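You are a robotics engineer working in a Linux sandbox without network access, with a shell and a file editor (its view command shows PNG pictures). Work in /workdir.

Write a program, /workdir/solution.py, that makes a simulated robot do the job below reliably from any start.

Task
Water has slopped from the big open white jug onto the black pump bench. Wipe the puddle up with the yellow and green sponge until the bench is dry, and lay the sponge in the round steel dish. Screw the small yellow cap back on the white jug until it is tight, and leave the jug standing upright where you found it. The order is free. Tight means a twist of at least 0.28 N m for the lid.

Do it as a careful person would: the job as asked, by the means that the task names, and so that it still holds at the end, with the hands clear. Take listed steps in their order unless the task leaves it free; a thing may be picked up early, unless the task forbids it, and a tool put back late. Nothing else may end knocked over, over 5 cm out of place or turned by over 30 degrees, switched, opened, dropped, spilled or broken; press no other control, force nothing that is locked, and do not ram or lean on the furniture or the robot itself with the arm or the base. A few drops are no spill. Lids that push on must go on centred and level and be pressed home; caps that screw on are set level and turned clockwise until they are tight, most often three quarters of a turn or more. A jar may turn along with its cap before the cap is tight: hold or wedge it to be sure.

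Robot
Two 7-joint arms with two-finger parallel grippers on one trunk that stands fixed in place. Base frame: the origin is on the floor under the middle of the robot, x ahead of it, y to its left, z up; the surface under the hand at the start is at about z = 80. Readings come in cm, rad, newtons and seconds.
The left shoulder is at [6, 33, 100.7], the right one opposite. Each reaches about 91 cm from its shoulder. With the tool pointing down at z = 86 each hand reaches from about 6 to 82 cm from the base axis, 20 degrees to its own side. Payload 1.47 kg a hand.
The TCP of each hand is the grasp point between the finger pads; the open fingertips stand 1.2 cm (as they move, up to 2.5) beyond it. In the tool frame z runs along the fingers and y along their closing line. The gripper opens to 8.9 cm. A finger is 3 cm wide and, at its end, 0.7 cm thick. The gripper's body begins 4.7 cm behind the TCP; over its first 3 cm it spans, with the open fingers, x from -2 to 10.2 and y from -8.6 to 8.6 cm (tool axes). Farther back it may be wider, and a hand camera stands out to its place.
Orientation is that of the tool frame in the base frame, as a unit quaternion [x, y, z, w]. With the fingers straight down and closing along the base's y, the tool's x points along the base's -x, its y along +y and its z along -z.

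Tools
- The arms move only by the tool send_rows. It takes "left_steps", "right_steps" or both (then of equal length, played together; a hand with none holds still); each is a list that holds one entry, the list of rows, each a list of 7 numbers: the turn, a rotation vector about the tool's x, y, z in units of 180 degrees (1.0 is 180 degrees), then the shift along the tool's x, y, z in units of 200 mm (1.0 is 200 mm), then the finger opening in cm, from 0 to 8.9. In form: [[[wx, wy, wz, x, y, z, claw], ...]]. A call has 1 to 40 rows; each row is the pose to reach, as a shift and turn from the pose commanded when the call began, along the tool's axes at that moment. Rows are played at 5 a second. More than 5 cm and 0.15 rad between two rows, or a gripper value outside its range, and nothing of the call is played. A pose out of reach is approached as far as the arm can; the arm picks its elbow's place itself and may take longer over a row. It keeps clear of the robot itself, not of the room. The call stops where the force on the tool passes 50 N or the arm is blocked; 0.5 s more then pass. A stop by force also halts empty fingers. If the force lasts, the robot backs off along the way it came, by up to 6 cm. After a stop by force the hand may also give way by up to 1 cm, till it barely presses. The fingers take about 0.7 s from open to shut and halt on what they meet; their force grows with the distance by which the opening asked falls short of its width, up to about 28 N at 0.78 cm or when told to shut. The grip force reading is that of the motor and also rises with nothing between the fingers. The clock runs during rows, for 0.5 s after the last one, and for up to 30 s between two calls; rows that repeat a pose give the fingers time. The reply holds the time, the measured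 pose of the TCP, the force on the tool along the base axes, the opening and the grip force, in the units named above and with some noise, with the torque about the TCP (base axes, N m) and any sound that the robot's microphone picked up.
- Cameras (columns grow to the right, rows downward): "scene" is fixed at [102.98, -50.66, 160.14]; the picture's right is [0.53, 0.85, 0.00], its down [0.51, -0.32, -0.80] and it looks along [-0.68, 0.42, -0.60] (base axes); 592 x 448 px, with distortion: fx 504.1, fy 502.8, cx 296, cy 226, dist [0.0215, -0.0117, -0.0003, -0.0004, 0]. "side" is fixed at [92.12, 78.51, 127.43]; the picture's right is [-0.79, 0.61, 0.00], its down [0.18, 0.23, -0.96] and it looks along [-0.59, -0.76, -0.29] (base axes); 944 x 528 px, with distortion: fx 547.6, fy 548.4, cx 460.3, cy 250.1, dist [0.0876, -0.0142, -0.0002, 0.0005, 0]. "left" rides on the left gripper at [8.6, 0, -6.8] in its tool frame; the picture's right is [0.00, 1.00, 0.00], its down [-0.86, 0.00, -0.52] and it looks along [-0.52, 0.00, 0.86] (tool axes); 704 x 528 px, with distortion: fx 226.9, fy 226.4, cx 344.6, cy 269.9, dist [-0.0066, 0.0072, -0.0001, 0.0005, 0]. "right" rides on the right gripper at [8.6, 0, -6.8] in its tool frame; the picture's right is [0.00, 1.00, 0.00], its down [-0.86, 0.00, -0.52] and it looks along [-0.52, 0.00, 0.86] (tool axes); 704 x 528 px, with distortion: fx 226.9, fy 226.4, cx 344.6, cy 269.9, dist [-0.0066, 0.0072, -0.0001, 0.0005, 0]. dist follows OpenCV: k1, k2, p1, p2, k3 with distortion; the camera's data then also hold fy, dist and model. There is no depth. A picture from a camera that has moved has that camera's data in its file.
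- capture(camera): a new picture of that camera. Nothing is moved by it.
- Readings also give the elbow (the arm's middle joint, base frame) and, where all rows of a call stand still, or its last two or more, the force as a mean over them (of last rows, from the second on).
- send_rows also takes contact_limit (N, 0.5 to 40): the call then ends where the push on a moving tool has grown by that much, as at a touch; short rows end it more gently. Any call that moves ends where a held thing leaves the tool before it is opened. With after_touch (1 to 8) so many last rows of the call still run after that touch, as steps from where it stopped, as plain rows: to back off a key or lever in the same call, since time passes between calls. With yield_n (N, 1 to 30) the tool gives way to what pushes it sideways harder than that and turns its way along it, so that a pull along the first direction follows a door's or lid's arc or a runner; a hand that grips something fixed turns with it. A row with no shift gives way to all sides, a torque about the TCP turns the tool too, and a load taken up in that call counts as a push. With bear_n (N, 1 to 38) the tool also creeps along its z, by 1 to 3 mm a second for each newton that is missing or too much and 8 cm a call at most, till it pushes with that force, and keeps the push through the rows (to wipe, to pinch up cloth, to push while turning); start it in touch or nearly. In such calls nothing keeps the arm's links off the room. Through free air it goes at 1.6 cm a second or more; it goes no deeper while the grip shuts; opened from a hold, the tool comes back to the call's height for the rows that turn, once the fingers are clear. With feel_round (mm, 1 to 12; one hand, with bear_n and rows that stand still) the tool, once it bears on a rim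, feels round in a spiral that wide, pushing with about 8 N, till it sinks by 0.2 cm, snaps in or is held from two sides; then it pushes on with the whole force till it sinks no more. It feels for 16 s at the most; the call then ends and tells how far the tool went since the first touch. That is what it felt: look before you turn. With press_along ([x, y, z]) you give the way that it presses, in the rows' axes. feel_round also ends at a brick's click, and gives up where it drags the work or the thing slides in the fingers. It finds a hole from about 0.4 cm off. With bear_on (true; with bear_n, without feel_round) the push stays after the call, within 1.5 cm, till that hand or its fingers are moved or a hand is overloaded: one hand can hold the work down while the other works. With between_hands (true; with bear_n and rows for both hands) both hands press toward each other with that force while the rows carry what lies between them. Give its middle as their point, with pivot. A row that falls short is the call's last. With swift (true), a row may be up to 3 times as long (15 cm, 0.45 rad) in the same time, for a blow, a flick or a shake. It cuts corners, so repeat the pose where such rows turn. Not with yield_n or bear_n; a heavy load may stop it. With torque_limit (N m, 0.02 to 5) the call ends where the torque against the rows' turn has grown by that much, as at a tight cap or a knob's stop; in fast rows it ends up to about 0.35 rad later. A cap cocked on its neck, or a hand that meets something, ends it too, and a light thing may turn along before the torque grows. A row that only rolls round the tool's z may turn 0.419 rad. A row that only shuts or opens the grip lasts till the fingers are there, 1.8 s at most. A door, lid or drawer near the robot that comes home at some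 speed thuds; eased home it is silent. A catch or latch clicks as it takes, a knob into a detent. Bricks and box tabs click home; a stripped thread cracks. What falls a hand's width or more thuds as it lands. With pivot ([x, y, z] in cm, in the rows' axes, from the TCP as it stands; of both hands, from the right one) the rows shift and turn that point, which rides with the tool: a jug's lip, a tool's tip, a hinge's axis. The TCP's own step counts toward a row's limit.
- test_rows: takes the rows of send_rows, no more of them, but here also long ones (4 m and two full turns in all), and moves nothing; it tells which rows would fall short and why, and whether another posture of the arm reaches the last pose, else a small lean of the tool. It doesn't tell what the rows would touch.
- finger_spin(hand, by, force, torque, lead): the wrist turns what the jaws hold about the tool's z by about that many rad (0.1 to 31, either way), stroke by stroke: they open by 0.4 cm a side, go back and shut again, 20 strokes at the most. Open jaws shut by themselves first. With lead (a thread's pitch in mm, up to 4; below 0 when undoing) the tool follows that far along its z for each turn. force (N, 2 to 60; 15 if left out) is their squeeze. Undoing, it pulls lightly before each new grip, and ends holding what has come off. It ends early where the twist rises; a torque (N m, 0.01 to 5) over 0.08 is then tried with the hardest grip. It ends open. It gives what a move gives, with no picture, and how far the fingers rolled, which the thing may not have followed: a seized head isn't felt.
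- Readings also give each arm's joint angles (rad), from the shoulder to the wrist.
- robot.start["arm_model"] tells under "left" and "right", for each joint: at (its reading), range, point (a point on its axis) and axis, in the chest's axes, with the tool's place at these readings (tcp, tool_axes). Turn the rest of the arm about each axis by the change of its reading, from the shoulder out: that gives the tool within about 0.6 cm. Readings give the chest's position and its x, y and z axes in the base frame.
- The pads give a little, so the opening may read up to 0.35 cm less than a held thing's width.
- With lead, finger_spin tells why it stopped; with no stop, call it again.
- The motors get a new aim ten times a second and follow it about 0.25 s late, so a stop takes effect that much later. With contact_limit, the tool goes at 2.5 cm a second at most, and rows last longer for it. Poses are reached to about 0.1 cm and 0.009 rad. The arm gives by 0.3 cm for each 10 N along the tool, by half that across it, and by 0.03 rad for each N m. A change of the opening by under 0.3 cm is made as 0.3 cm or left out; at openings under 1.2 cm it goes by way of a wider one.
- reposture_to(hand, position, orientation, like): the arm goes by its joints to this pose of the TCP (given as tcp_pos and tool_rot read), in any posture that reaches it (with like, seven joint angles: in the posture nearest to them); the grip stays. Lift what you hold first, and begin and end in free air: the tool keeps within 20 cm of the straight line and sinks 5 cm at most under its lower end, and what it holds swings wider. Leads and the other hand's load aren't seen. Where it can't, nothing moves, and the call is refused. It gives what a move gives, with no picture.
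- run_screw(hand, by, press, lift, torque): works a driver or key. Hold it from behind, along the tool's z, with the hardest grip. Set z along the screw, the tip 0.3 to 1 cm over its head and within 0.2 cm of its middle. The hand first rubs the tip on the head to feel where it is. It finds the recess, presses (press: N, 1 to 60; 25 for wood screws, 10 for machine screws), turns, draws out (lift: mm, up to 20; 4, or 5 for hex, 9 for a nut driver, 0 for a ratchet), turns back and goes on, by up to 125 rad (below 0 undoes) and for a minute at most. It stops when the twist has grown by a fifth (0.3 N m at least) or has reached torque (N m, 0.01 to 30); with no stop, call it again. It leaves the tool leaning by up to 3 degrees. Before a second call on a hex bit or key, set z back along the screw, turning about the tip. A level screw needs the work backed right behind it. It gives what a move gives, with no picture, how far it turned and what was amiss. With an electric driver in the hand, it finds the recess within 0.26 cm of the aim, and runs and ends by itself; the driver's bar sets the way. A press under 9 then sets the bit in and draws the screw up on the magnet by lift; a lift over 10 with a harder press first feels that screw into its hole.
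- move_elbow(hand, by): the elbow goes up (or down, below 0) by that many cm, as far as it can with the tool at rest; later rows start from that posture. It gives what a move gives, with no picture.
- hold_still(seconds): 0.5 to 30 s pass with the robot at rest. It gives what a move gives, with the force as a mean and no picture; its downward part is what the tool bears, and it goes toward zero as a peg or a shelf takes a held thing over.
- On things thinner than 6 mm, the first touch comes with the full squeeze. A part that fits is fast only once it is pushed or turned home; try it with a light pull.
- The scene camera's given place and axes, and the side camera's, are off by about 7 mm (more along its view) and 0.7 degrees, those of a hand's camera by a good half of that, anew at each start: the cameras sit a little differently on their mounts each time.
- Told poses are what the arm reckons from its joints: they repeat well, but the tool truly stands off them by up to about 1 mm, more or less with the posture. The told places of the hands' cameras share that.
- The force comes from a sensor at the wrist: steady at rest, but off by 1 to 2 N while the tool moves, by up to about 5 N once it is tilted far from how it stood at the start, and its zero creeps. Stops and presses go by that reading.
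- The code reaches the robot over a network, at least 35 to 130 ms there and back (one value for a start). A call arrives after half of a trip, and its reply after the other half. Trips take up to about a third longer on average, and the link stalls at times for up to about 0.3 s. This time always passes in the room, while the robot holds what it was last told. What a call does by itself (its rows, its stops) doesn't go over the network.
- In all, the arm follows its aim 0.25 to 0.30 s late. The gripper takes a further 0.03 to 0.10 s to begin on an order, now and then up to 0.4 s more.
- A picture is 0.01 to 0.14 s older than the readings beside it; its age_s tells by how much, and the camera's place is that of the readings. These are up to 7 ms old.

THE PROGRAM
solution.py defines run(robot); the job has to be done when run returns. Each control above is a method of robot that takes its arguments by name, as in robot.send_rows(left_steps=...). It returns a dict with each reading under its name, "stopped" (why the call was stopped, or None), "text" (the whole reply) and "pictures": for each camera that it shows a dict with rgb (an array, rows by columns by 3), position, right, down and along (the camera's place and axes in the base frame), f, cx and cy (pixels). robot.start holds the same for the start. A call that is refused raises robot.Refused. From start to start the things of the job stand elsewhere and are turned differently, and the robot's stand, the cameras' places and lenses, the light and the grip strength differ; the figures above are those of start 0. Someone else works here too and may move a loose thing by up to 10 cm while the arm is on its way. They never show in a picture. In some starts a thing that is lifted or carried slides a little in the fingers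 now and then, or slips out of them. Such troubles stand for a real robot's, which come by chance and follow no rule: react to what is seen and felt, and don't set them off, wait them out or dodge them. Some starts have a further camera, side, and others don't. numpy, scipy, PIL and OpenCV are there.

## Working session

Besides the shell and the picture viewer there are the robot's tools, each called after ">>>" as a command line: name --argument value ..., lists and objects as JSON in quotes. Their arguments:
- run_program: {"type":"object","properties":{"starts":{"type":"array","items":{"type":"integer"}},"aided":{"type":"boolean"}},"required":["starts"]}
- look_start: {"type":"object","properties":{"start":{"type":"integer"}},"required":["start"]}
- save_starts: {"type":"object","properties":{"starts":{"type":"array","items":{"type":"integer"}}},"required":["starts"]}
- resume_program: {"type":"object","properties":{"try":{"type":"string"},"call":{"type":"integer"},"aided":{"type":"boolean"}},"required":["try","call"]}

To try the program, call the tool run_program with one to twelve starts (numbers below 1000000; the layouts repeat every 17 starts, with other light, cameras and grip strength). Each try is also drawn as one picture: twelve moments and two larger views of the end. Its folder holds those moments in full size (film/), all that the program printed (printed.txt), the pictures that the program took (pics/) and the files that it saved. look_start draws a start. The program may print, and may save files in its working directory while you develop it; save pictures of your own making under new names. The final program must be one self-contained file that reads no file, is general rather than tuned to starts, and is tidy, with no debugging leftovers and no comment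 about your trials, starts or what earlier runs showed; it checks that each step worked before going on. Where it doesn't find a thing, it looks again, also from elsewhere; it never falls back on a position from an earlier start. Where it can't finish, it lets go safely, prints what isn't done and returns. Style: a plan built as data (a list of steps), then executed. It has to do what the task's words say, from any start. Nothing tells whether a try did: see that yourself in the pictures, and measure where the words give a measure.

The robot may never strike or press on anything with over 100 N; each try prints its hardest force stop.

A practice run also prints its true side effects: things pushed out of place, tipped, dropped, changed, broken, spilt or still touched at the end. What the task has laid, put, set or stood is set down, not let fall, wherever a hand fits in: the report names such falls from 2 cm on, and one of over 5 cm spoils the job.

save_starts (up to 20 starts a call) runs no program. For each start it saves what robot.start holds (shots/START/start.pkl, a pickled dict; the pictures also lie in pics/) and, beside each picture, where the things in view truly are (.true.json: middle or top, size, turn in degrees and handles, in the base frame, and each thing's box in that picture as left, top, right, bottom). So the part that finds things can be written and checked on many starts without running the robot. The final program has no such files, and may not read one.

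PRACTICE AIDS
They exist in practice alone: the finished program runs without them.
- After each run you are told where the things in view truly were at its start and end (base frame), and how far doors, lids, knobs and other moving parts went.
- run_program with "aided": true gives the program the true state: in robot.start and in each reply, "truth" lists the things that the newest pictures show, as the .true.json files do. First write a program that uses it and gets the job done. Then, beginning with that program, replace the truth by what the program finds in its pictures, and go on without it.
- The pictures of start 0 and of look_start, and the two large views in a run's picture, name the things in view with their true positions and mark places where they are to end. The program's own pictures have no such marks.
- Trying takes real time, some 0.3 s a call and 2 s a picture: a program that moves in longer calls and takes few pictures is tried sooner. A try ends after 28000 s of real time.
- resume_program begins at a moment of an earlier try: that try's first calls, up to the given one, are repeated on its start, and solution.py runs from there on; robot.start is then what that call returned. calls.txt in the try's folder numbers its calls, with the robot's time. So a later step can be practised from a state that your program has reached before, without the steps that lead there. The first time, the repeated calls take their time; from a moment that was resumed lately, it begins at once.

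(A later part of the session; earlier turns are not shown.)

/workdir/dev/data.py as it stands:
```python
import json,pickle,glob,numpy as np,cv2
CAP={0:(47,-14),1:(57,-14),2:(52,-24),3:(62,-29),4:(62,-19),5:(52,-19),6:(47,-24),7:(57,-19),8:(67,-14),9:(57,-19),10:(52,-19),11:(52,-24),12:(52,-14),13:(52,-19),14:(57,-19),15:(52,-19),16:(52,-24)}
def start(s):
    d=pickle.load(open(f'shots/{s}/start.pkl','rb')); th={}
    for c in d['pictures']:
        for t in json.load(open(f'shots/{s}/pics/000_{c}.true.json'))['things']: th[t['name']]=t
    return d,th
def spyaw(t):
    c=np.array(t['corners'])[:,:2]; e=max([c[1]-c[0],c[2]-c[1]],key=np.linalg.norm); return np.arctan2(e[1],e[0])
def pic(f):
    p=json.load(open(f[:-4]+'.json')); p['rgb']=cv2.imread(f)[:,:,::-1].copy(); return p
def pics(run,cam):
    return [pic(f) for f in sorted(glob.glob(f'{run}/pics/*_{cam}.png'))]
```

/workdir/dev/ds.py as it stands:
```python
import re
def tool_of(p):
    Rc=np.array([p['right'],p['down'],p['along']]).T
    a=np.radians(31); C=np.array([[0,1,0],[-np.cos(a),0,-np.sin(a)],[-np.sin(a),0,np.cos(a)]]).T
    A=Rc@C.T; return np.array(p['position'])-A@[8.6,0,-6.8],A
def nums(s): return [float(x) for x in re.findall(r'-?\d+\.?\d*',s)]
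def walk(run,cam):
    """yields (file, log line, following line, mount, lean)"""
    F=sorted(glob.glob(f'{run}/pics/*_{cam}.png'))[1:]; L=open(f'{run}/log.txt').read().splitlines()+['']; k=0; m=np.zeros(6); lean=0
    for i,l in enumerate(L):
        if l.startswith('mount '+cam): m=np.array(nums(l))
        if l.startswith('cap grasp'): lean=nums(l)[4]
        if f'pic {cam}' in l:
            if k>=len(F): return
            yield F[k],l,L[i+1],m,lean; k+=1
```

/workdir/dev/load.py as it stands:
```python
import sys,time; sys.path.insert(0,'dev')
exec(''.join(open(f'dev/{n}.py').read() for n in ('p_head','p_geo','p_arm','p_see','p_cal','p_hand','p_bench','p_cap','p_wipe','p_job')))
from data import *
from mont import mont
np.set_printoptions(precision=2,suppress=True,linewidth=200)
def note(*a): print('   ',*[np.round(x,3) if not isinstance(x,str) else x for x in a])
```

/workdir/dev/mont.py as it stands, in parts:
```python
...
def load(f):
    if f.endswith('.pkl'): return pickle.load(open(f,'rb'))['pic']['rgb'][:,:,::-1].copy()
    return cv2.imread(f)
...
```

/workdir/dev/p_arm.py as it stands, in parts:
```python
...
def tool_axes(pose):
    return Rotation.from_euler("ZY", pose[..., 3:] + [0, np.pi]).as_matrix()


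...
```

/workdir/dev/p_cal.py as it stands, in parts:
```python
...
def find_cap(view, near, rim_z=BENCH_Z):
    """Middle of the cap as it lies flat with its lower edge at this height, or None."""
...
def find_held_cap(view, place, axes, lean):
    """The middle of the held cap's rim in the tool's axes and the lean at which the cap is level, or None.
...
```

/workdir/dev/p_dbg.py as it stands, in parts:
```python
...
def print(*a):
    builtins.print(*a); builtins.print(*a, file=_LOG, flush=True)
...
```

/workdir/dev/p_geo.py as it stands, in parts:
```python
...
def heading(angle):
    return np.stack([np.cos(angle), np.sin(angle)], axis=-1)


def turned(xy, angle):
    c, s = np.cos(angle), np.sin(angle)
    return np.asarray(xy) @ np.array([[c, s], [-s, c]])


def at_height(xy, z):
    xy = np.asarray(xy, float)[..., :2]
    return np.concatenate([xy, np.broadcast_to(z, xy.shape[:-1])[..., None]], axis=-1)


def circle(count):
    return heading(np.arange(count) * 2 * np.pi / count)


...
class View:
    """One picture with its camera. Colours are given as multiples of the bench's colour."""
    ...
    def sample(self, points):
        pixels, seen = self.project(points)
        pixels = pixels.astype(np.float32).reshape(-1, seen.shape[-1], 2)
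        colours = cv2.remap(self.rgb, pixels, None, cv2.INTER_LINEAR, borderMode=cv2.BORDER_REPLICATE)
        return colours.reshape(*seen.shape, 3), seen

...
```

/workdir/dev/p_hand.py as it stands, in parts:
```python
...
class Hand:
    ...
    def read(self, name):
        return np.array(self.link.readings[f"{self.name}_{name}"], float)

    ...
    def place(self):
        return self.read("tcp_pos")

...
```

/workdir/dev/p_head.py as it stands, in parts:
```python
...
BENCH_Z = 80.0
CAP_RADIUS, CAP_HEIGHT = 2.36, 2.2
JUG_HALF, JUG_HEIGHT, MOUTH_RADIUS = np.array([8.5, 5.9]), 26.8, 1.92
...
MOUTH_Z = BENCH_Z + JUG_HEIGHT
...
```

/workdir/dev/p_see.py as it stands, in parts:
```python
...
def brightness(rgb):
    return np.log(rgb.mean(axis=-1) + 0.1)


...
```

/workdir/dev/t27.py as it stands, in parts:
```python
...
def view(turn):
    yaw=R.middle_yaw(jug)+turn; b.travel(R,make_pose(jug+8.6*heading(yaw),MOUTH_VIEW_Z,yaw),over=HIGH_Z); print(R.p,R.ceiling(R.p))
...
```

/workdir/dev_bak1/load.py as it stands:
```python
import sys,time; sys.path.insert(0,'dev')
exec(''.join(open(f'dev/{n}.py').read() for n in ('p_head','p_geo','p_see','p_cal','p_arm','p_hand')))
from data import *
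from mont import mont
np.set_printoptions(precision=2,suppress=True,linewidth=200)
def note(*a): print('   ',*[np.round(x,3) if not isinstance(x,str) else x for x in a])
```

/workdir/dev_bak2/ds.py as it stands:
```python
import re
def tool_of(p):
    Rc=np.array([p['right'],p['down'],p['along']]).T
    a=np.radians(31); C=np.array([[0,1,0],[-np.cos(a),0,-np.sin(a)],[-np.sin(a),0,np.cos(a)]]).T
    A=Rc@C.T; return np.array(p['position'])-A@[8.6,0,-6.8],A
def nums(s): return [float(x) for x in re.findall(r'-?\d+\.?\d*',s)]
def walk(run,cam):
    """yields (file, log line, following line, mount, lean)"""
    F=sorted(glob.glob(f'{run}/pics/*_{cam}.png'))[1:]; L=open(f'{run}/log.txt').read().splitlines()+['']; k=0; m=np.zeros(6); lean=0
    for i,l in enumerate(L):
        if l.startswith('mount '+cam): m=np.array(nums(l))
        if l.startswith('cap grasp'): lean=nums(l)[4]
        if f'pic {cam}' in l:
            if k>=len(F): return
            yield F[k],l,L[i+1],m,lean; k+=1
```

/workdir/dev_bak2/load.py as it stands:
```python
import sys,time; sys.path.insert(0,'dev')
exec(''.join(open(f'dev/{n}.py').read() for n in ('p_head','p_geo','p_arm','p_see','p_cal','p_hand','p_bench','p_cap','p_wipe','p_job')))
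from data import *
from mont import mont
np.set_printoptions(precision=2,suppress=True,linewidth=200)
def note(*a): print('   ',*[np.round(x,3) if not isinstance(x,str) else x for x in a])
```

```bash
cd /workdir; sed -n '/looked for/,$p' runs/017_start0/log.txt | cut -c1-220 | head -30; grep "^jug" runs/017_start0/log.txt; python - <<'EOF'
import cv2,glob,numpy as np
ims=[]
for r in ('017_start1','017_start3'):
    F=sorted(glob.glob(f'runs/{r}/pics/*_right.png'))[-4:]
    ims+=[cv2.imread(f)[60:400,150:550] for f in F]
F=sorted(glob.glob('runs/017_start2/pics/*_right.png'))
ims+=[cv2.imread(f)[60:400,150:550] for f in F[-3:]]
F=sorted(glob.glob('runs/017_start0/pics/*_right.png'))
ims+=[cv2.imread(F[-1])[60:400,150:550]]
cv2.imwrite('pics/tmp.png',np.vstack([np.hstack(ims[i:i+4]) for i in range(0,12,4)]))
EOF
```

```text
looked for cap [ 48.  -34.8]
  [36] pic right [48.06, -34.54, 104.09]
cap [ 47.593 -34.299] 2.431 0.986
cap grasp [ 47.593 -34.075  82.948  -1.571  -0.15 ] 1.5 1.219
  [38] pic right [47.6, -33.82, 89.49] ('water ', [49.3, -43.9, 93.4], 4.0, 0)
mount right [ 0.671 -0.05   0.058  0.011 -0.005  0.004]
cap [ 47.602 -34.352] 2.403 1.0
  [40] t=72.3 stopped in row 2 (right hand): the force on the tool changed by as much as was asked
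Trouble while trying to pick up the cap: the hand met something on the way down to the cap.
== pick up the cap 74.0
  [43] pic right [47.57, -34.16, 103.93] ('water ', [49.4, -44.0, 93.4], 3.0, 0)
cap [ 47.562 -34.373] 2.436 0.972
cap grasp [ 47.562 -34.149  82.948  -1.571  -0.15 ] 1.5 1.147
  [45] pic right [47.68, -33.96, 89.55]
mount right [ 0.557 -0.031 -0.034  0.01  -0.     0.001]
cap [ 47.556 -34.37 ] 2.419 1.0
  [47] t=81.4 stopped in row 2 (right hand): the force on the tool changed by as much as was asked
Trouble while trying to pick up the cap: the hand met something on the way down to the cap.
== pick up the cap 83.0
  [50] pic right [47.6, -34.14, 104.05] ('water ', [49.4, -44.3, 93.4], 3.0, 0)
cap [ 47.578 -34.372] 2.442 1.0
cap grasp [ 47.578 -34.148  82.948  -1.571  -0.15 ] 1.5 1.147
  [52] pic right [47.52, -34.16, 89.4]
mount right [ 0.615 -0.06   0.003  0.01  -0.003  0.003]
cap [ 47.584 -34.363] 2.418 1.0
  [54] t=91.8 stopped in row 9 (right hand): the force on the tool changed by as much as was asked
Trouble while trying to pick up the cap: the hand met something on the way down to the cap.
FAILED to pick
jug [ 49.29  -43.769] 4.584
jug [ 49.318 -43.762] 4.584
```

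View /workdir/pics/tmp.png

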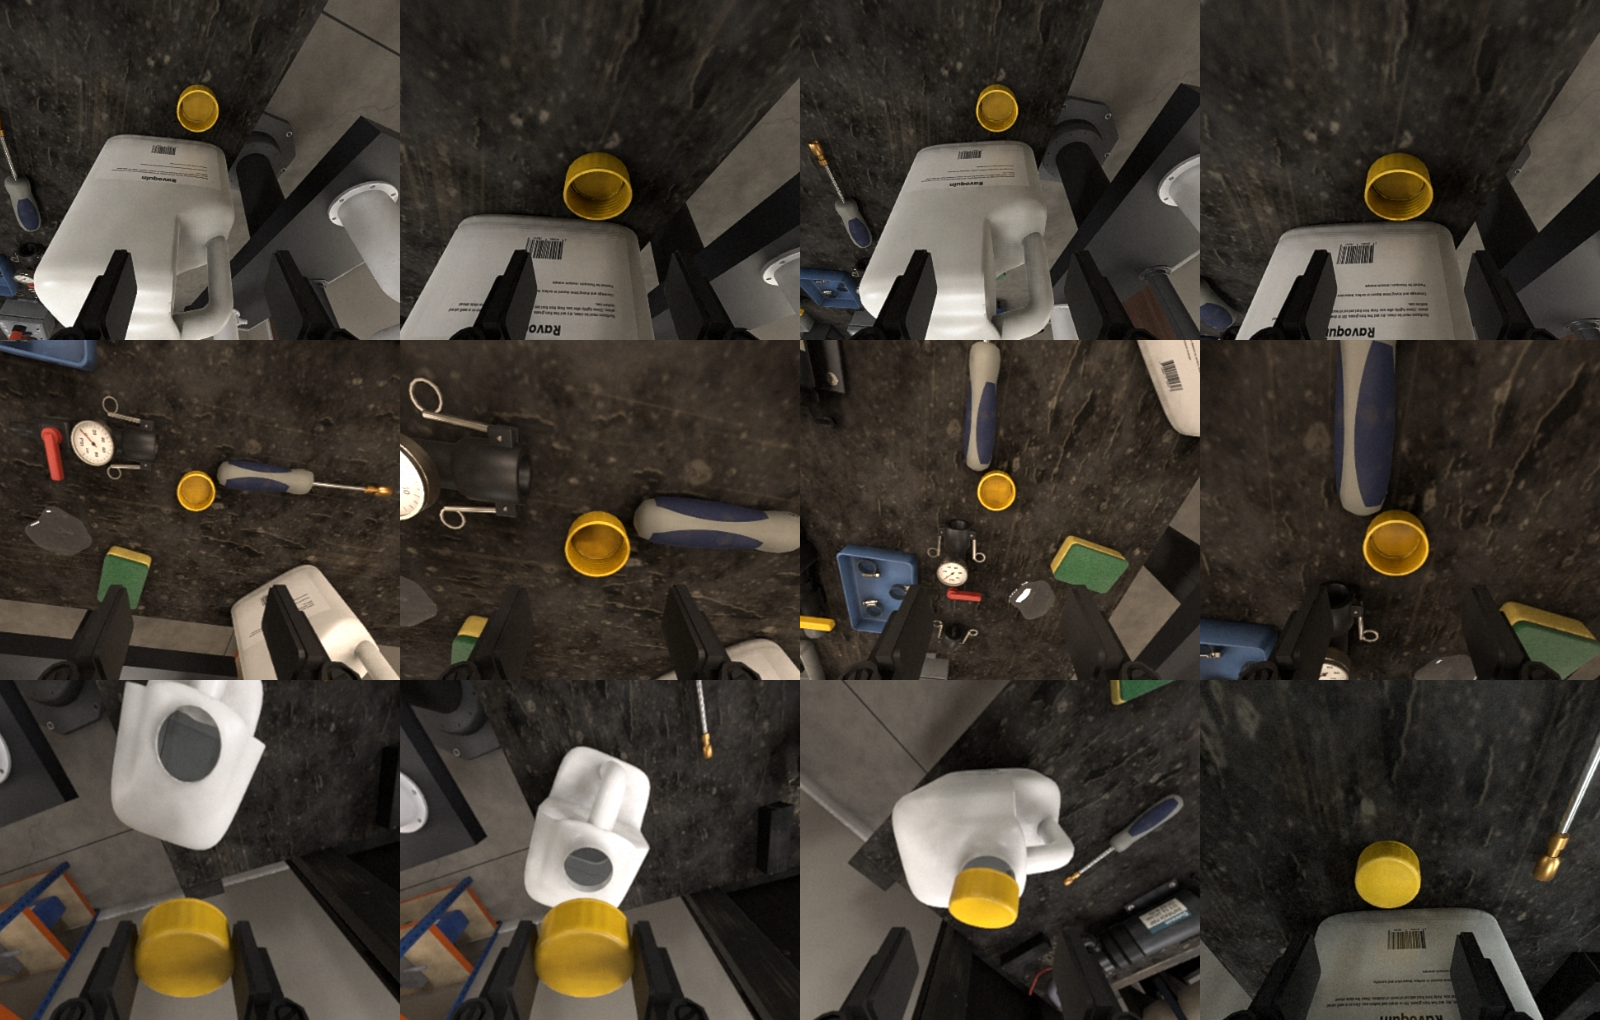

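```bash
cd /workdir; ls runs/017_start0/film; tail -22 runs/017_start0/calls.txt | cut -c1-260; python -c "
import json;print([t for t in json.load(open('shots/0/pics/000_scene.true.json'))['things'] if 'jug' in t['name']])"
```

```text
00_0s.png
01_7s.png
02_22s.png
03_28s.png
04_38s.png
05_46s.png
06_55s.png
07_62s.png
08_72s.png
09_78s.png
10_92s.png
11_94s.png
34 64.2 s send_rows
35 66.9 s send_rows
36 67.0 s capture
37 69.3 s send_rows
38 69.4 s capture
39 71.2 s send_rows
40 72.3 s send_rows
41 74.0 s send_rows
42 75.8 s send_rows
43 76.0 s capture
44 78.3 s send_rows
45 78.5 s capture
46 80.3 s send_rows
47 81.4 s send_rows
48 83.0 s send_rows
49 84.8 s send_rows
50 85.0 s capture
51 87.3 s send_rows
52 87.5 s capture
53 89.3 s send_rows
54 91.8 s send_rows
55 93.5 s send_rows
[{'name': 'water jug', 'centre': [49.3, -43.8, 93.4], 'size': [17.0, 11.8, 26.8], 'yaw': 4.0, 'tilt': 0, 'foot_top_z': [80.0, 106.8], 'handles': [[56.2, -43.3, 97.1]], 'box': [84, 306, 206, 452]}]
```

View /workdir/runs/017_start0/film.png

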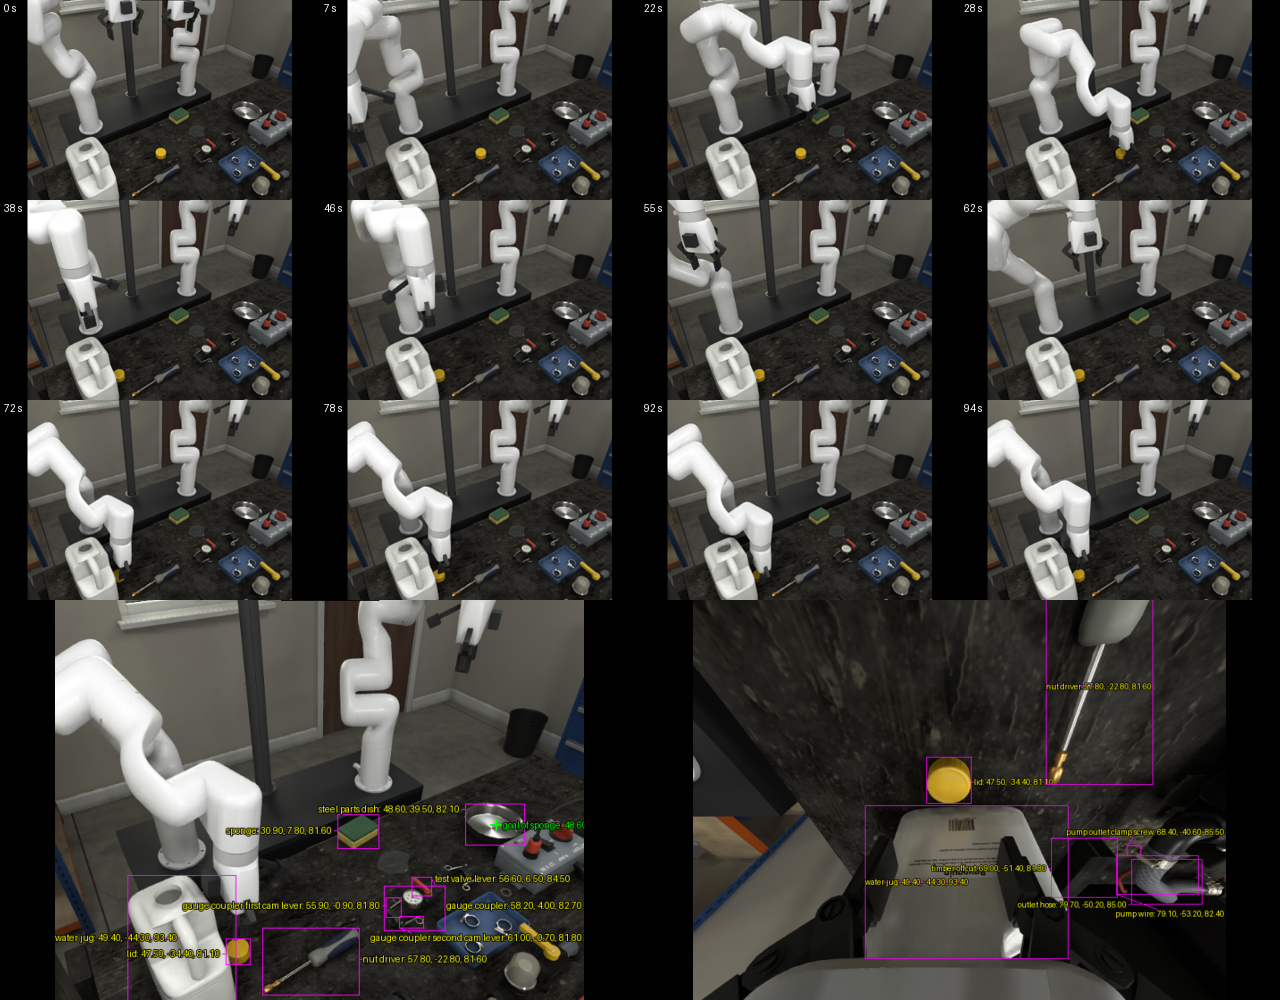

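```bash
cd /workdir; python - <<'EOF'
import cv2,glob,numpy as np
ims=[cv2.imread(f'runs/017_start0/film/{n}.png') for n in ('04_38s','05_46s','06_55s','07_62s','09_78s','11_94s')]
print(ims[0].shape)
ims=[cv2.resize(i[:,:330],None,fx=1.6,fy=1.6,interpolation=cv2.INTER_CUBIC) for i in ims]
cv2.imwrite('pics/tmp.png',np.vstack([np.hstack(ims[i:i+3]) for i in (0,3)]))
EOF
```

```text
(400, 640, 3)
```

View /workdir/pics/tmp.png

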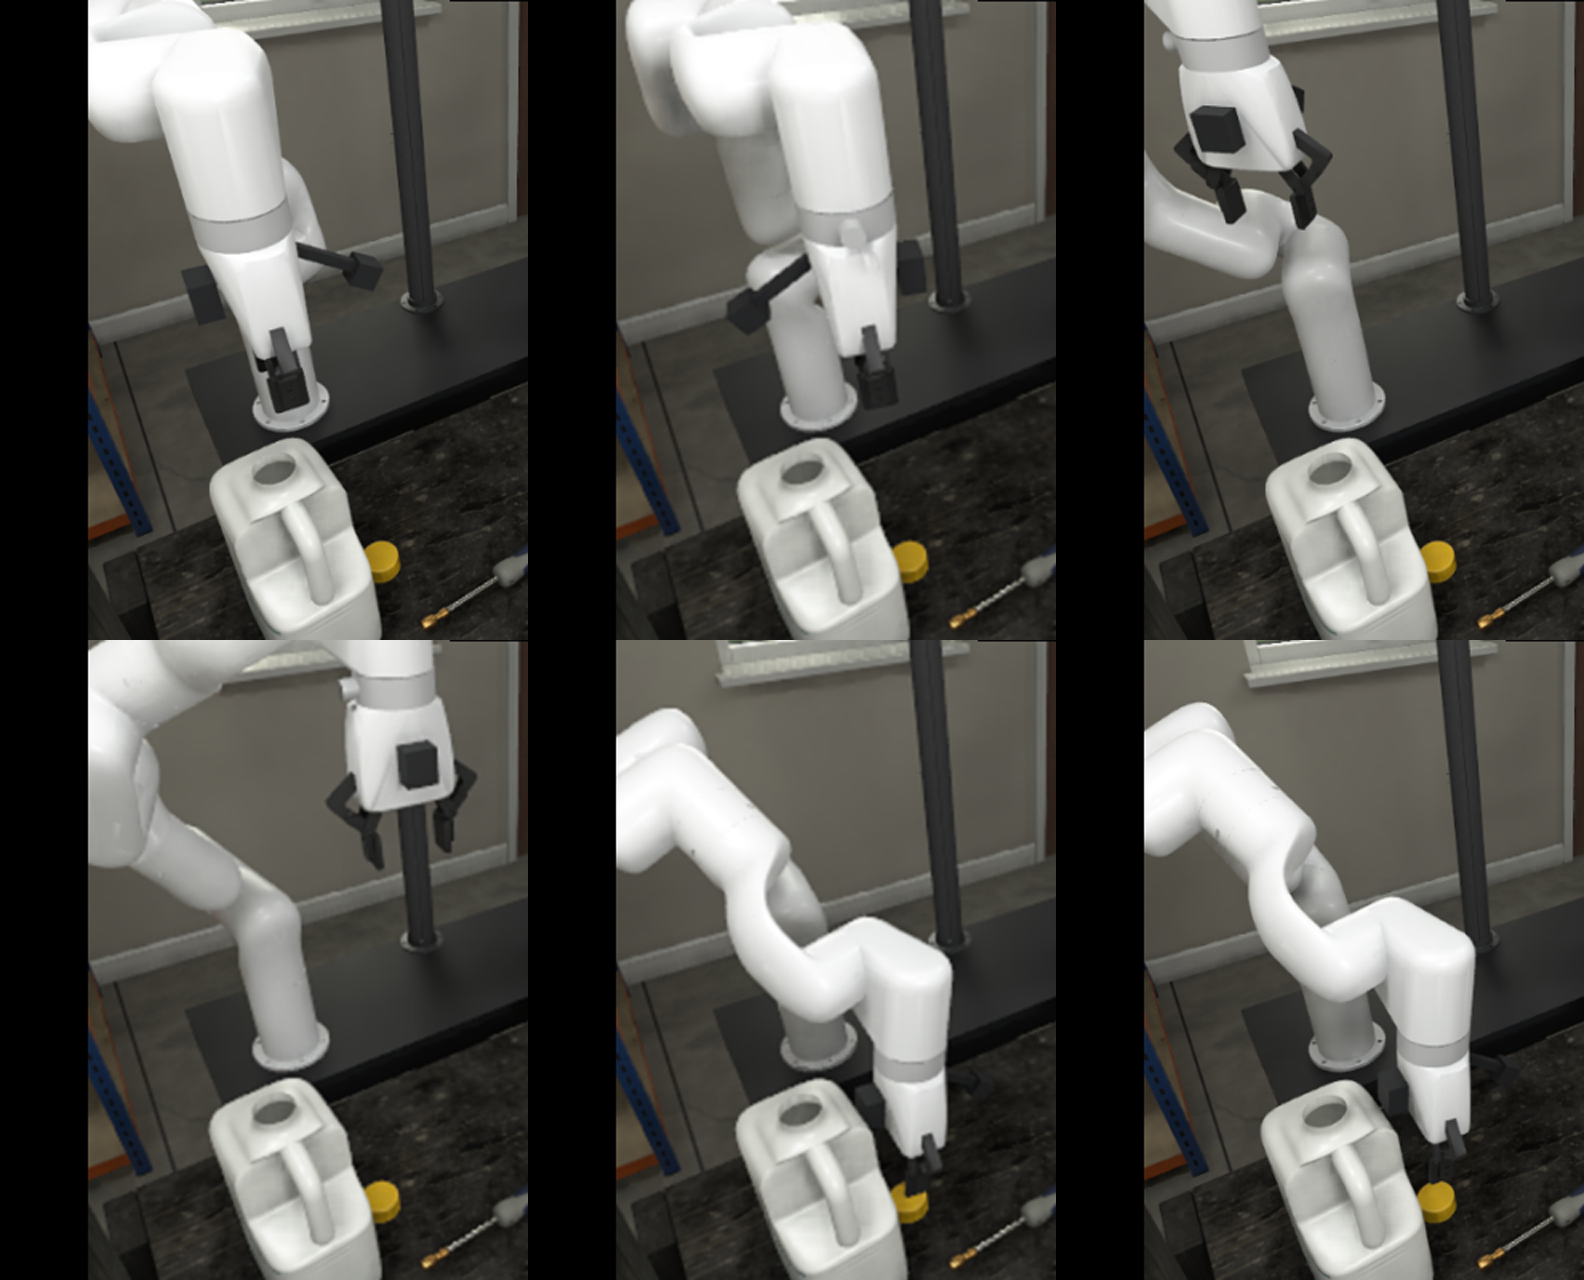

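```bash
cd /workdir; sed -n '/pick up the cap/,/screw the cap/p' runs/015_start5/log.txt | cut -c1-190 | head -30; grep -h "('lid'" runs/01[56]_*/log.txt | grep -v "106\.[13]" | wc -l; cat > dev/t29.py <<'EOF'
exec(open('dev/load.py').read()); exec(open('dev/ds.py').read())
ims=[]
for run in sorted(glob.glob('runs/016_*')):
    k=0
    for f,l,nx,m,lean in walk(run,'right'):
        if nx.startswith('held ['):
            k+=1
            if k==2: ims.append(cv2.resize(cv2.imread(f)[200:400,245:445],None,fx=2,fy=2,interpolation=cv2.INTER_CUBIC))
cv2.imwrite('pics/tmp.png',np.vstack([np.hstack(ims[i:i+4]) for i in range(0,12,4)]))
EOF
python dev/t29.py
```

```text
== pick up the cap 13.2
  [7] pic right [51.56, -18.8, 103.78]
cap [ 51.881 -19.135] 2.503 1.0
cap grasp [ 51.881 -19.135  82.75   -1.222   0.   ] 1.5 13.672
  [9] pic right [51.9, -19.18, 89.19]
mount right [ 0.306 -0.234  0.    -0.005 -0.001  0.   ]
cap [ 52.135 -19.014] 2.461 1.0
width 4.73 27.7 [ 52.13 -18.97  82.75] [ 0.838  0.283 -0.559  2.171  0.232  0.744 -1.792]
== set the cap on the neck 31.0
  [14] t=33.7 stopped in row 10 (right hand): the held thing left the tool heard: thud
Trouble while trying to set the cap on the neck: the right hand did not reach [ 41.5 -58.8 116.3]: stopped in row 10 (right hand): the held thing left the tool; the commanded pose is now the
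== measure the jug 33.7
  [16] pic right [41.5, -58.87, 116.31]
mouth [ 44.836 -51.038] 0.999 1.879 0.792
  [18] pic right [48.53, -43.19, 116.43] ('lid', [49.7, -28.1, 81.1], 72.0, 0)
mouth [ 45.293 -51.078] 1.0 1.895 0.806
jug [ 45.065 -51.058] 165.012
== pick up the cap 42.0
  [20] pic scene None
  [22] pic left [38.02, 14.0, 123.98]
  [25] pic right [37.94, -22.0, 123.98]
looked for cap [ 49.6 -28. ]
  [28] pic right [49.65, -28.11, 103.75]
cap [ 49.818 -28.147] 2.508 1.0
cap grasp [ 49.818 -28.147  82.75   -2.269   0.   ] 1.5 6.504
  [30] pic right [49.64, -28.17, 89.26]
mount right [ 0.196 -0.271  0.005 -0.006  0.001  0.002]
cap [ 49.797 -28.121] 2.466 1.0
width 4.73 27.7 [ 49.73 -28.06  82.85] [ 1.101  0.227 -0.995  2.327  0.304  0.714 -0.981]
== set the cap on the neck 73.7
25
```

View /workdir/pics/tmp.png

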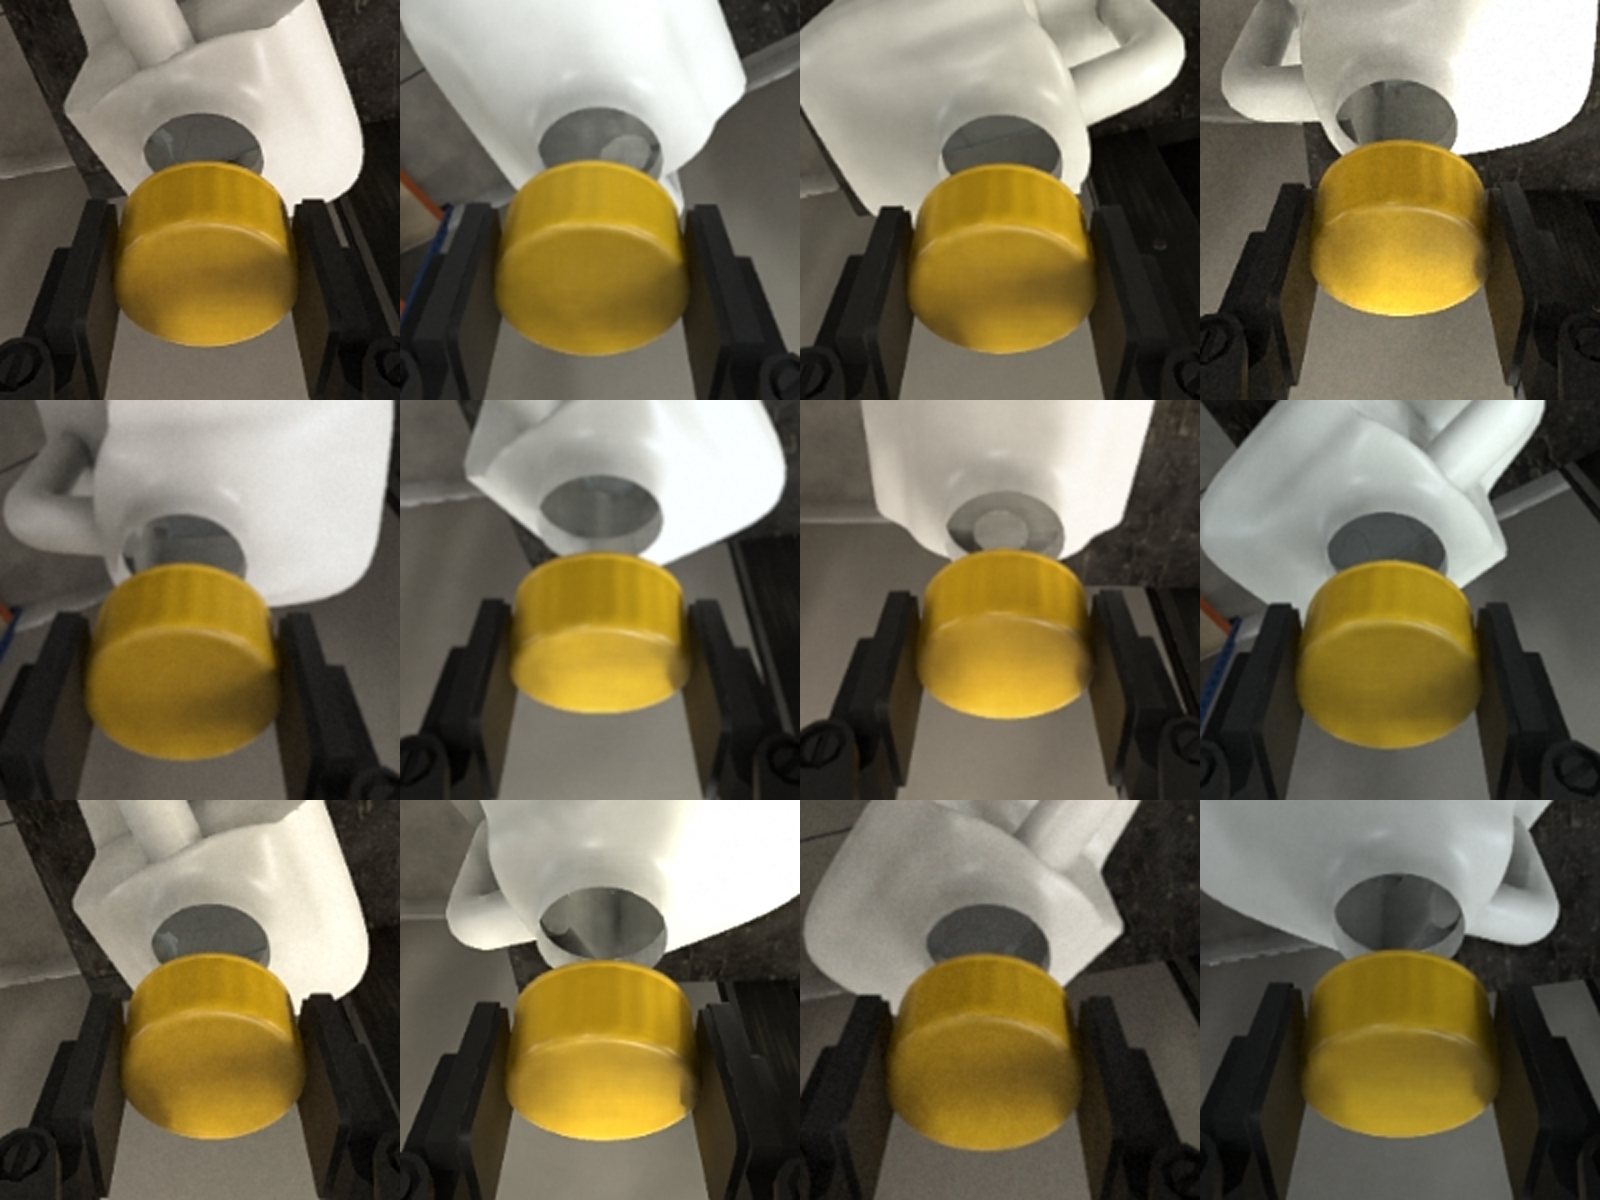

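```bash
cd /workdir; grep -h -A1 "106\.[13]\]" runs/01[456]_*/log.txt | grep "^cap" | awk '{print $(NF-1), $NF}' | sort -n | awk '{printf "%s/%s ",$1,$2}'; echo; cat > dev/t30.py <<'EOF'
exec(open('dev/load.py').read()); exec(open('dev/ds.py').read())
def note(*a): pass
def hollow(view, cap):
    rings = at_height(cap + np.arange(1.2, 2.45, 0.05)[:, None, None] * circle(48), BENCH_Z + CAP_HEIGHT)
    light = brightness(view.sample(rings)[0])
    return np.median(light[16:].max(axis=0) - light[8:15].min(axis=0)), np.median(np.ptp(light[:15],axis=0)), np.median(light[17:23].max(axis=0)-light[8:15].mean(axis=0)),np.median(np.abs(np.diff(light[:15],axis=0)).sum(axis=0))
U=[]
for run in sorted(glob.glob('runs/01[4567]_*')):
    for f,l,nx,m,lean in walk(run,'right'):
        if nx.startswith('mount right'):
            p=pic(f); pl,A=tool_of(p); v=View(p,True,np.array(nums(nx))); c=find_cap(v,pl[:2])
            if c is not None: U.append(hollow(v,c))
U=np.array(U); print(len(U),U.mean(0),U.max(0),np.sort(U,axis=0)[-5:])
for r in ('017_start1','017_start3'):
    for f in sorted(glob.glob(f'runs/{r}/pics/*_right.png'))[-6:]:
        p=pic(f); pl,A=tool_of(p); v=View(p,True); c=find_cap(v,pl[:2]); print(r,pl,c, c is not None and np.array(hollow(v,c)))
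def mouth_shows(view, mouth):
    toward = np.arctan2(*(view.place[:2] - mouth)[::-1]) + np.linspace(-1.2, 1.2, 25)
    rings = at_height(mouth + (MOUTH_RADIUS + np.array([-0.45, 0.35]))[:, None, None] * heading(toward), MOUTH_Z)
    inside, outside = brightness(view.sample(rings)[0])
    return np.percentile(outside - inside,20)
for run in sorted(glob.glob('runs/01[56]_*')):
    k=0
    for f,l,nx,m,lean in walk(run,'right'):
        if nx.startswith('held ['):
            k+=1
            if k==2:
                mouth=np.array([nums(x)[:2] for x in open(run+'/log.txt') if x.startswith('jug')][-1]); v=View(pic(f),True,m)
                print(run,lean,'%.2f'%mouth_shows(v,mouth),[round(float(max(mouth_shows(v,mouth+d*w) for w in circle(16))),2) for d in (0.6,1,2,3,5,8)])
EOF
python dev/t30.py
```

```text
2.288/0.958 2.289/0.972 2.3/0.944 2.3/1.0 2.307/0.958 2.31/0.819 2.312/1.0 2.313/0.944 2.313/1.0 2.317/0.986 2.318/1.0 2.319/0.819 2.319/1.0 2.321/0.917 2.321/1.0 2.323/0.972 2.325/1.0 2.326/0.972 2.327/1.0 2.329/0.986 2.331/1.0 2.332/0.819 2.333/0.972 2.337/1.0 2.338/0.833 2.344/0.986 2.345/0.958 2.346/1.0 2.351/1.0 2.353/0.986 2.354/0.972 2.354/1.0 2.359/1.0 2.366/0.875 2.367/1.0 2.368/0.833 2.368/0.903 2.373/1.0 2.378/1.0 2.381/1.0 2.382/1.0 2.385/1.0 2.395/1.0 2.398/1.0 2.401/0.986 2.402/1.0 2.402/1.0 2.407/0.958 2.417/1.0 2.417/1.0 2.418/0.972 2.428/1.0 
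46 [ 0.07  0.11 -0.    0.14] [0.12 0.19 0.1  0.2 ] [[0.09 0.16 0.07 0.19]
 [0.09 0.16 0.07 0.2 ]
 [0.11 0.16 0.07 0.2 ]
 [0.11 0.16 0.1  0.2 ]
 [0.12 0.19 0.1  0.2 ]]
017_start1 [ 46.12 -42.6  103.98] [ 45.64 -42.06] [0.64 0.18 0.53 0.28]
017_start1 [ 46.12 -42.58  89.62] [ 45.58 -41.93] [0.83 0.31 0.48 0.5 ]
017_start1 [ 46.11 -42.62 104.06] [ 45.63 -42.04] [0.61 0.19 0.51 0.29]
017_start1 [ 46.05 -42.65  89.56] [ 45.58 -41.94] [0.77 0.38 0.5  0.5 ]
017_start1 [ 46.07 -42.6  104.04] [ 45.7  -41.95] [0.68 0.22 0.53 0.33]
017_start1 [ 46.09 -42.65  89.57] [ 45.68 -41.83] [0.84 0.29 0.56 0.42]
017_start3 [ 69.2  -24.26 103.77] [ 69.25 -24.42] [0.48 0.29 0.45 0.39]
017_start3 [ 69.17 -24.3   89.55] [ 69.29 -24.45] [0.79 0.32 0.72 0.36]
017_start3 [ 69.31 -24.28 103.71] [ 69.2  -24.46] [0.56 0.18 0.48 0.28]
017_start3 [ 69.33 -24.34  89.6 ] [ 69.2  -24.55] [0.82 0.25 0.63 0.35]
017_start3 [ 69.29 -24.47 103.81] [ 69.16 -24.42] [0.62 0.19 0.46 0.24]
017_start3 [ 69.21 -24.47  89.55] [ 69.1  -24.39] [0.76 0.28 0.68 0.33]
runs/015_start1 -0.15 0.00 [0.34, 0.56, 0.04, 0.0, 0.07, 0.08]
runs/015_start13 -0.25 -0.24 [0.09, 0.42, 0.08, -0.01, 0.01, 0.04]
runs/015_start16 -0.25 -0.03 [0.18, 0.42, 0.09, 0.01, 0.03, 0.06]
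runs/015_start19 0.0 -0.02 [0.5, 0.54, 0.1, -0.01, 0.21, 0.13]
runs/015_start20 -0.15 0.07 [0.47, 0.46, 0.12, 0.02, 0.03, 0.06]
runs/015_start21 -0.25 -0.18 [0.03, 0.69, 0.14, 0.08, -0.0, 0.0]
runs/015_start24 0.0 -0.07 [0.43, 0.52, 0.07, 0.03, 0.11, 0.14]
runs/015_start26 0.0 -0.04 [0.24, 0.4, 0.3, 0.0, 0.16, 0.11]
runs/015_start27 0.0 -0.07 [0.49, 0.54, 0.13, 0.08, 0.08, 0.03]
runs/015_start4 -0.25 -0.26 [0.05, 0.62, 0.12, 0.25, 0.04, 0.06]
runs/015_start5 0.0 -0.04 [0.48, 0.56, 0.11, 0.01, 0.01, 0.6]
runs/015_start6 -0.25 -0.01 [0.32, 0.48, 0.1, 0.01, 0.29, 0.03]
runs/016_start12 0.0 -0.05 [0.51, 0.49, 0.09, -0.01, 0.05, 0.01]
runs/016_start15 0.0 -0.12 [0.47, 0.55, 0.12, 0.04, 0.02, 0.05]
runs/016_start17 0.0 0.03 [0.55, 0.54, 0.08, 0.05, 0.05, 0.06]
runs/016_start18 -0.15 0.04 [0.37, 0.43, 0.05, -0.03, 0.13, 0.06]
runs/016_start22 0.0 0.02 [0.49, 0.37, 0.11, 0.06, 0.11, 0.15]
runs/016_start23 -0.25 -0.06 [0.02, 0.49, 0.07, -0.0, 0.05, 0.12]
runs/016_start25 -0.15 -0.12 [0.15, 0.29, 0.03, 0.02, 0.02, 0.01]
runs/016_start28 0.0 -0.04 [0.62, 0.7, 0.1, 0.04, 0.18, 0.17]
runs/016_start29 0.0 -0.03 [0.55, 0.58, 0.06, -0.02, 0.03, -0.0]
runs/016_start30 -0.15 -0.03 [0.09, 0.38, 0.05, -0.0, 0.02, -0.02]
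runs/016_start31 0.0 -0.06 [0.62, 0.62, 0.07, 0.01, 0.05, -0.0]
runs/016_start37 -0.15 0.06 [0.1, 0.61, 0.11, 0.02, 0.05, 0.36]
```

```bash
cd /workdir; cat > dev/t30.py <<'EOF'
exec(open('dev/load.py').read()); exec(open('dev/ds.py').read())
def note(*a): pass
def mouth_shows(view, mouth,dz,a=-0.45,b=0.35,w=1.2):
    toward = np.arctan2(*(view.place[:2] - mouth)[::-1]) + np.linspace(-w, w, 25)
    rings = at_height(mouth + (MOUTH_RADIUS + np.array([a, b]))[:, None, None] * heading(toward), MOUTH_Z+dz)
    inside, outside = brightness(view.sample(rings)[0])
    return np.percentile(outside - inside,20)
dzs=np.arange(-2,0.6,0.2); print(dzs)
for run in sorted(glob.glob('runs/01[56]_*')):
    k=0
    for f,l,nx,m,lean in walk(run,'right'):
        if nx.startswith('held ['):
            k+=1
            if k==2:
                mouth=np.array([nums(x)[:2] for x in open(run+'/log.txt') if x.startswith('jug')][-1]); v=View(pic(f),True,m)
                print(run[5:],lean,np.array([mouth_shows(v,mouth,dz) for dz in dzs]))
EOF
python dev/t30.py
```

```text
[-2.  -1.8 -1.6 -1.4 -1.2 -1.  -0.8 -0.6 -0.4 -0.2 -0.   0.2  0.4]
015_start1 -0.15 [ 0.46  0.55  0.54  0.53  0.54  0.56  0.09  0.05  0.04  0.01  0.   -0.04 -0.03]
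015_start13 -0.25 [ 0.09  0.25  0.26  0.28  0.32  0.34  0.09  0.04 -0.01 -0.13 -0.24 -0.79 -0.87]
015_start16 -0.25 [ 0.33  0.43  0.4   0.4   0.42  0.35  0.01  0.04  0.04  0.01 -0.03  0.02  0.  ]
015_start19 0.0 [ 0.48  0.48  0.49  0.5   0.5   0.42  0.14  0.01 -0.01 -0.01 -0.02 -0.02 -0.02]
015_start20 -0.15 [0.45 0.45 0.45 0.46 0.47 0.42 0.24 0.09 0.06 0.07 0.07 0.1  0.11]
015_start21 -0.25 [ 0.66  0.68  0.68  0.69  0.67  0.06  0.02  0.01 -0.04 -0.18 -0.18 -0.25 -0.57]
015_start24 0.0 [ 0.52  0.5   0.48  0.4   0.43  0.43  0.34  0.01 -0.02 -0.05 -0.07 -0.17 -0.18]
015_start26 0.0 [ 0.36  0.37  0.38  0.39  0.27  0.03 -0.   -0.05 -0.04 -0.07 -0.04 -0.    0.  ]
015_start27 0.0 [ 0.47  0.47  0.47  0.47  0.47  0.46  0.1  -0.01 -0.04 -0.05 -0.07 -0.18 -0.35]
015_start4 -0.25 [ 0.22  0.59  0.59  0.61  0.62  0.48  0.03  0.05  0.04 -0.04 -0.26 -0.47 -0.53]
015_start5 0.0 [ 0.53  0.54  0.51  0.51  0.55  0.48  0.25 -0.05 -0.04 -0.06 -0.04 -0.03 -0.04]
015_start6 -0.25 [ 0.08  0.46  0.46  0.45  0.47  0.51  0.44  0.05  0.01 -0.02 -0.01 -0.04 -0.04]
016_start12 0.0 [ 0.49  0.46  0.46  0.47  0.49  0.5   0.47 -0.04 -0.06 -0.05 -0.05 -0.02 -0.04]
016_start15 0.0 [ 0.52  0.5   0.48  0.46  0.43  0.29  0.01 -0.14 -0.12 -0.13 -0.12 -0.11 -0.08]
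016_start17 0.0 [ 0.51  0.52  0.52  0.54  0.54  0.55  0.52  0.16  0.08  0.05  0.03  0.01 -0.01]
016_start18 -0.15 [ 0.35  0.41  0.43  0.42  0.46  0.33  0.06 -0.03  0.02  0.04  0.04  0.06  0.01]
016_start22 0.0 [ 0.4   0.4   0.44  0.48  0.5   0.44  0.44  0.17  0.02  0.01  0.02  0.   -0.02]
016_start23 -0.25 [ 0.28  0.47  0.48  0.5   0.49  0.33  0.03 -0.04 -0.07 -0.07 -0.06 -0.07 -0.08]
016_start25 -0.15 [ 0.2   0.22  0.23  0.25  0.31  0.27 -0.02 -0.07 -0.06 -0.07 -0.12 -0.11 -0.06]
016_start28 0.0 [ 0.64  0.63  0.61  0.6   0.61  0.56  0.36 -0.01 -0.06 -0.05 -0.04 -0.04 -0.03]
016_start29 0.0 [ 0.56  0.54  0.53  0.55  0.57  0.53  0.13 -0.02 -0.05 -0.05 -0.03 -0.04 -0.02]
016_start30 -0.15 [ 0.3   0.32  0.36  0.37  0.36  0.24  0.   -0.03  0.   -0.03 -0.03 -0.17 -0.4 ]
016_start31 0.0 [ 0.62  0.57  0.57  0.59  0.59  0.6   0.34 -0.01 -0.05 -0.04 -0.06 -0.08 -0.21]
016_start37 -0.15 [ 0.63  0.64  0.55  0.19  0.06  0.06  0.08  0.09  0.12  0.1   0.06 -0.03 -0.23]
```

```bash
cd /workdir; cat > dev/t30.py <<'EOF'
exec(open('dev/load.py').read()); exec(open('dev/ds.py').read())
def note(*a): pass
D=[]
for run in sorted(glob.glob('runs/01[56]_*')):
    k=0
    for f,l,nx,m,lean in walk(run,'right'):
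        if nx.startswith('held ['):
            k+=1
            if k==2:
                mouth=np.array([nums(x)[:2] for x in open(run+'/log.txt') if x.startswith('jug')][-1]); D.append((run[5:],lean,View(pic(f),True,m),mouth))
def arc(view,mouth,z,R):
    a0=np.arctan2(*(view.place[:2] - mouth)[::-1]); t=np.linspace(-1.2,1.2,25); along=np.linspace(-.8,.8,65)
    pts=at_height(mouth+(R+along)[None,:,None]*heading(a0+t)[:,None],z)
    rise=ndimage.gaussian_filter1d(brightness(view.sample(pts)[0]),3,axis=1,order=1,mode='nearest')
    off=along[rise.argmax(1)]
    f=least_squares(lambda x:heading(t)@x-off,[0,0],loss='soft_l1',f_scale=.05)
    return f.x,np.median(np.abs(f.fun))
for z in (105.1,105.2,105.3,105.4):
    R=1.855*(123.1-z)/16.3
    E=np.array([[*arc(v,mo,z,R)[0],arc(v,mo,z,R)[1],l] for r,l,v,mo in D]); print(z,R,E.mean(0),E.std(0),E[E[:,3]==0,0].mean(),E[E[:,3]<-.2,0].mean())
print(E)
EOF
python dev/t30.py
```

```text
105.1 2.0484662576687116 [-0.26  0.03  0.01 -0.1 ] [0.12 0.06 0.01 0.11] -0.23220310309016964 -0.36818499048478553
105.2 2.037085889570551 [-0.18  0.03  0.02 -0.1 ] [0.11 0.06 0.   0.11] -0.16439821828791393 -0.27314622727684396
105.3 2.025705521472392 [-0.11  0.03  0.02 -0.1 ] [0.1  0.07 0.   0.11] -0.0984038798899191 -0.1817516155639511
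105.4 2.014325153374232 [-0.03  0.03  0.02 -0.1 ] [0.1  0.07 0.   0.11] -0.03357065291049508 -0.0907378979431888
[[-0.09  0.02  0.02 -0.15]
 [-0.14  0.03  0.02 -0.25]
 [-0.1   0.15  0.02 -0.25]
 [ 0.06 -0.    0.01  0.  ]
 [-0.04  0.07  0.03 -0.15]
 [ 0.04  0.06  0.02 -0.25]
 [-0.06  0.02  0.02  0.  ]
 [ 0.1  -0.13  0.02  0.  ]
 [ 0.04 -0.02  0.03  0.  ]
 [-0.1   0.1   0.02 -0.25]
 [-0.03  0.03  0.02  0.  ]
 [-0.18 -0.01  0.02 -0.25]
 [-0.12  0.04  0.02  0.  ]
 [ 0.01 -0.13  0.02  0.  ]
 [-0.1   0.07  0.01  0.  ]
 [ 0.01  0.11  0.02 -0.15]
 [-0.15  0.02  0.03  0.  ]
 [-0.06  0.02  0.02 -0.25]
 [-0.05 -0.    0.01 -0.15]
 [-0.11  0.15  0.01  0.  ]
 [ 0.01 -0.    0.02  0.  ]
 [-0.01  0.06  0.02 -0.15]
 [-0.04  0.02  0.02  0.  ]
 [ 0.31  0.07  0.02 -0.15]]
```

```bash
cd /workdir; cat >> dev/t30.py <<'EOF'
E=[]
for run in sorted(glob.glob('runs/01[56]_*')):
    k=0; txt=open(run+'/log.txt').read()
    for f,l,nx,m,lean in walk(run,'right'):
        if nx.startswith('held ['):
            k+=1
            if k==2 and 'INHAND' in l:
                mouth=np.array([nums(x)[:2] for x in txt.splitlines() if x.startswith('jug')][-1]); p=pic(f); v=View(p,True,m); pl,A=tool_of(p)
                true=np.array(nums(txt.split("('water ',")[1][:30])[:2]); c=np.array(nums(l.split('INHAND')[1]))
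                o,le=find_held_cap(v,pl,A,lean); T=tool_axes(np.array([0,0,0,0,le])); ecap=(A@(o+np.array([0,0,1.1])@T-c[:3]))[:2]
                a0=np.arctan2(*(v.place[:2] - mouth)[::-1]); d=arc(v,mouth,105.45,2.01)[0]
                e1=turned(mouth-true-ecap,-a0); E.append([*e1,*(e1+d),*(e1+d/2)])
E=np.array(E); print(E.mean(0),E.std(0),np.abs(E).max(0))
EOF
python dev/t30.py | tail -1
```

```text
[ 0.01 -0.05  0.01 -0.01  0.01 -0.03] [0.1  0.07 0.08 0.04 0.08 0.05] [0.25 0.2  0.17 0.07 0.16 0.12]
```

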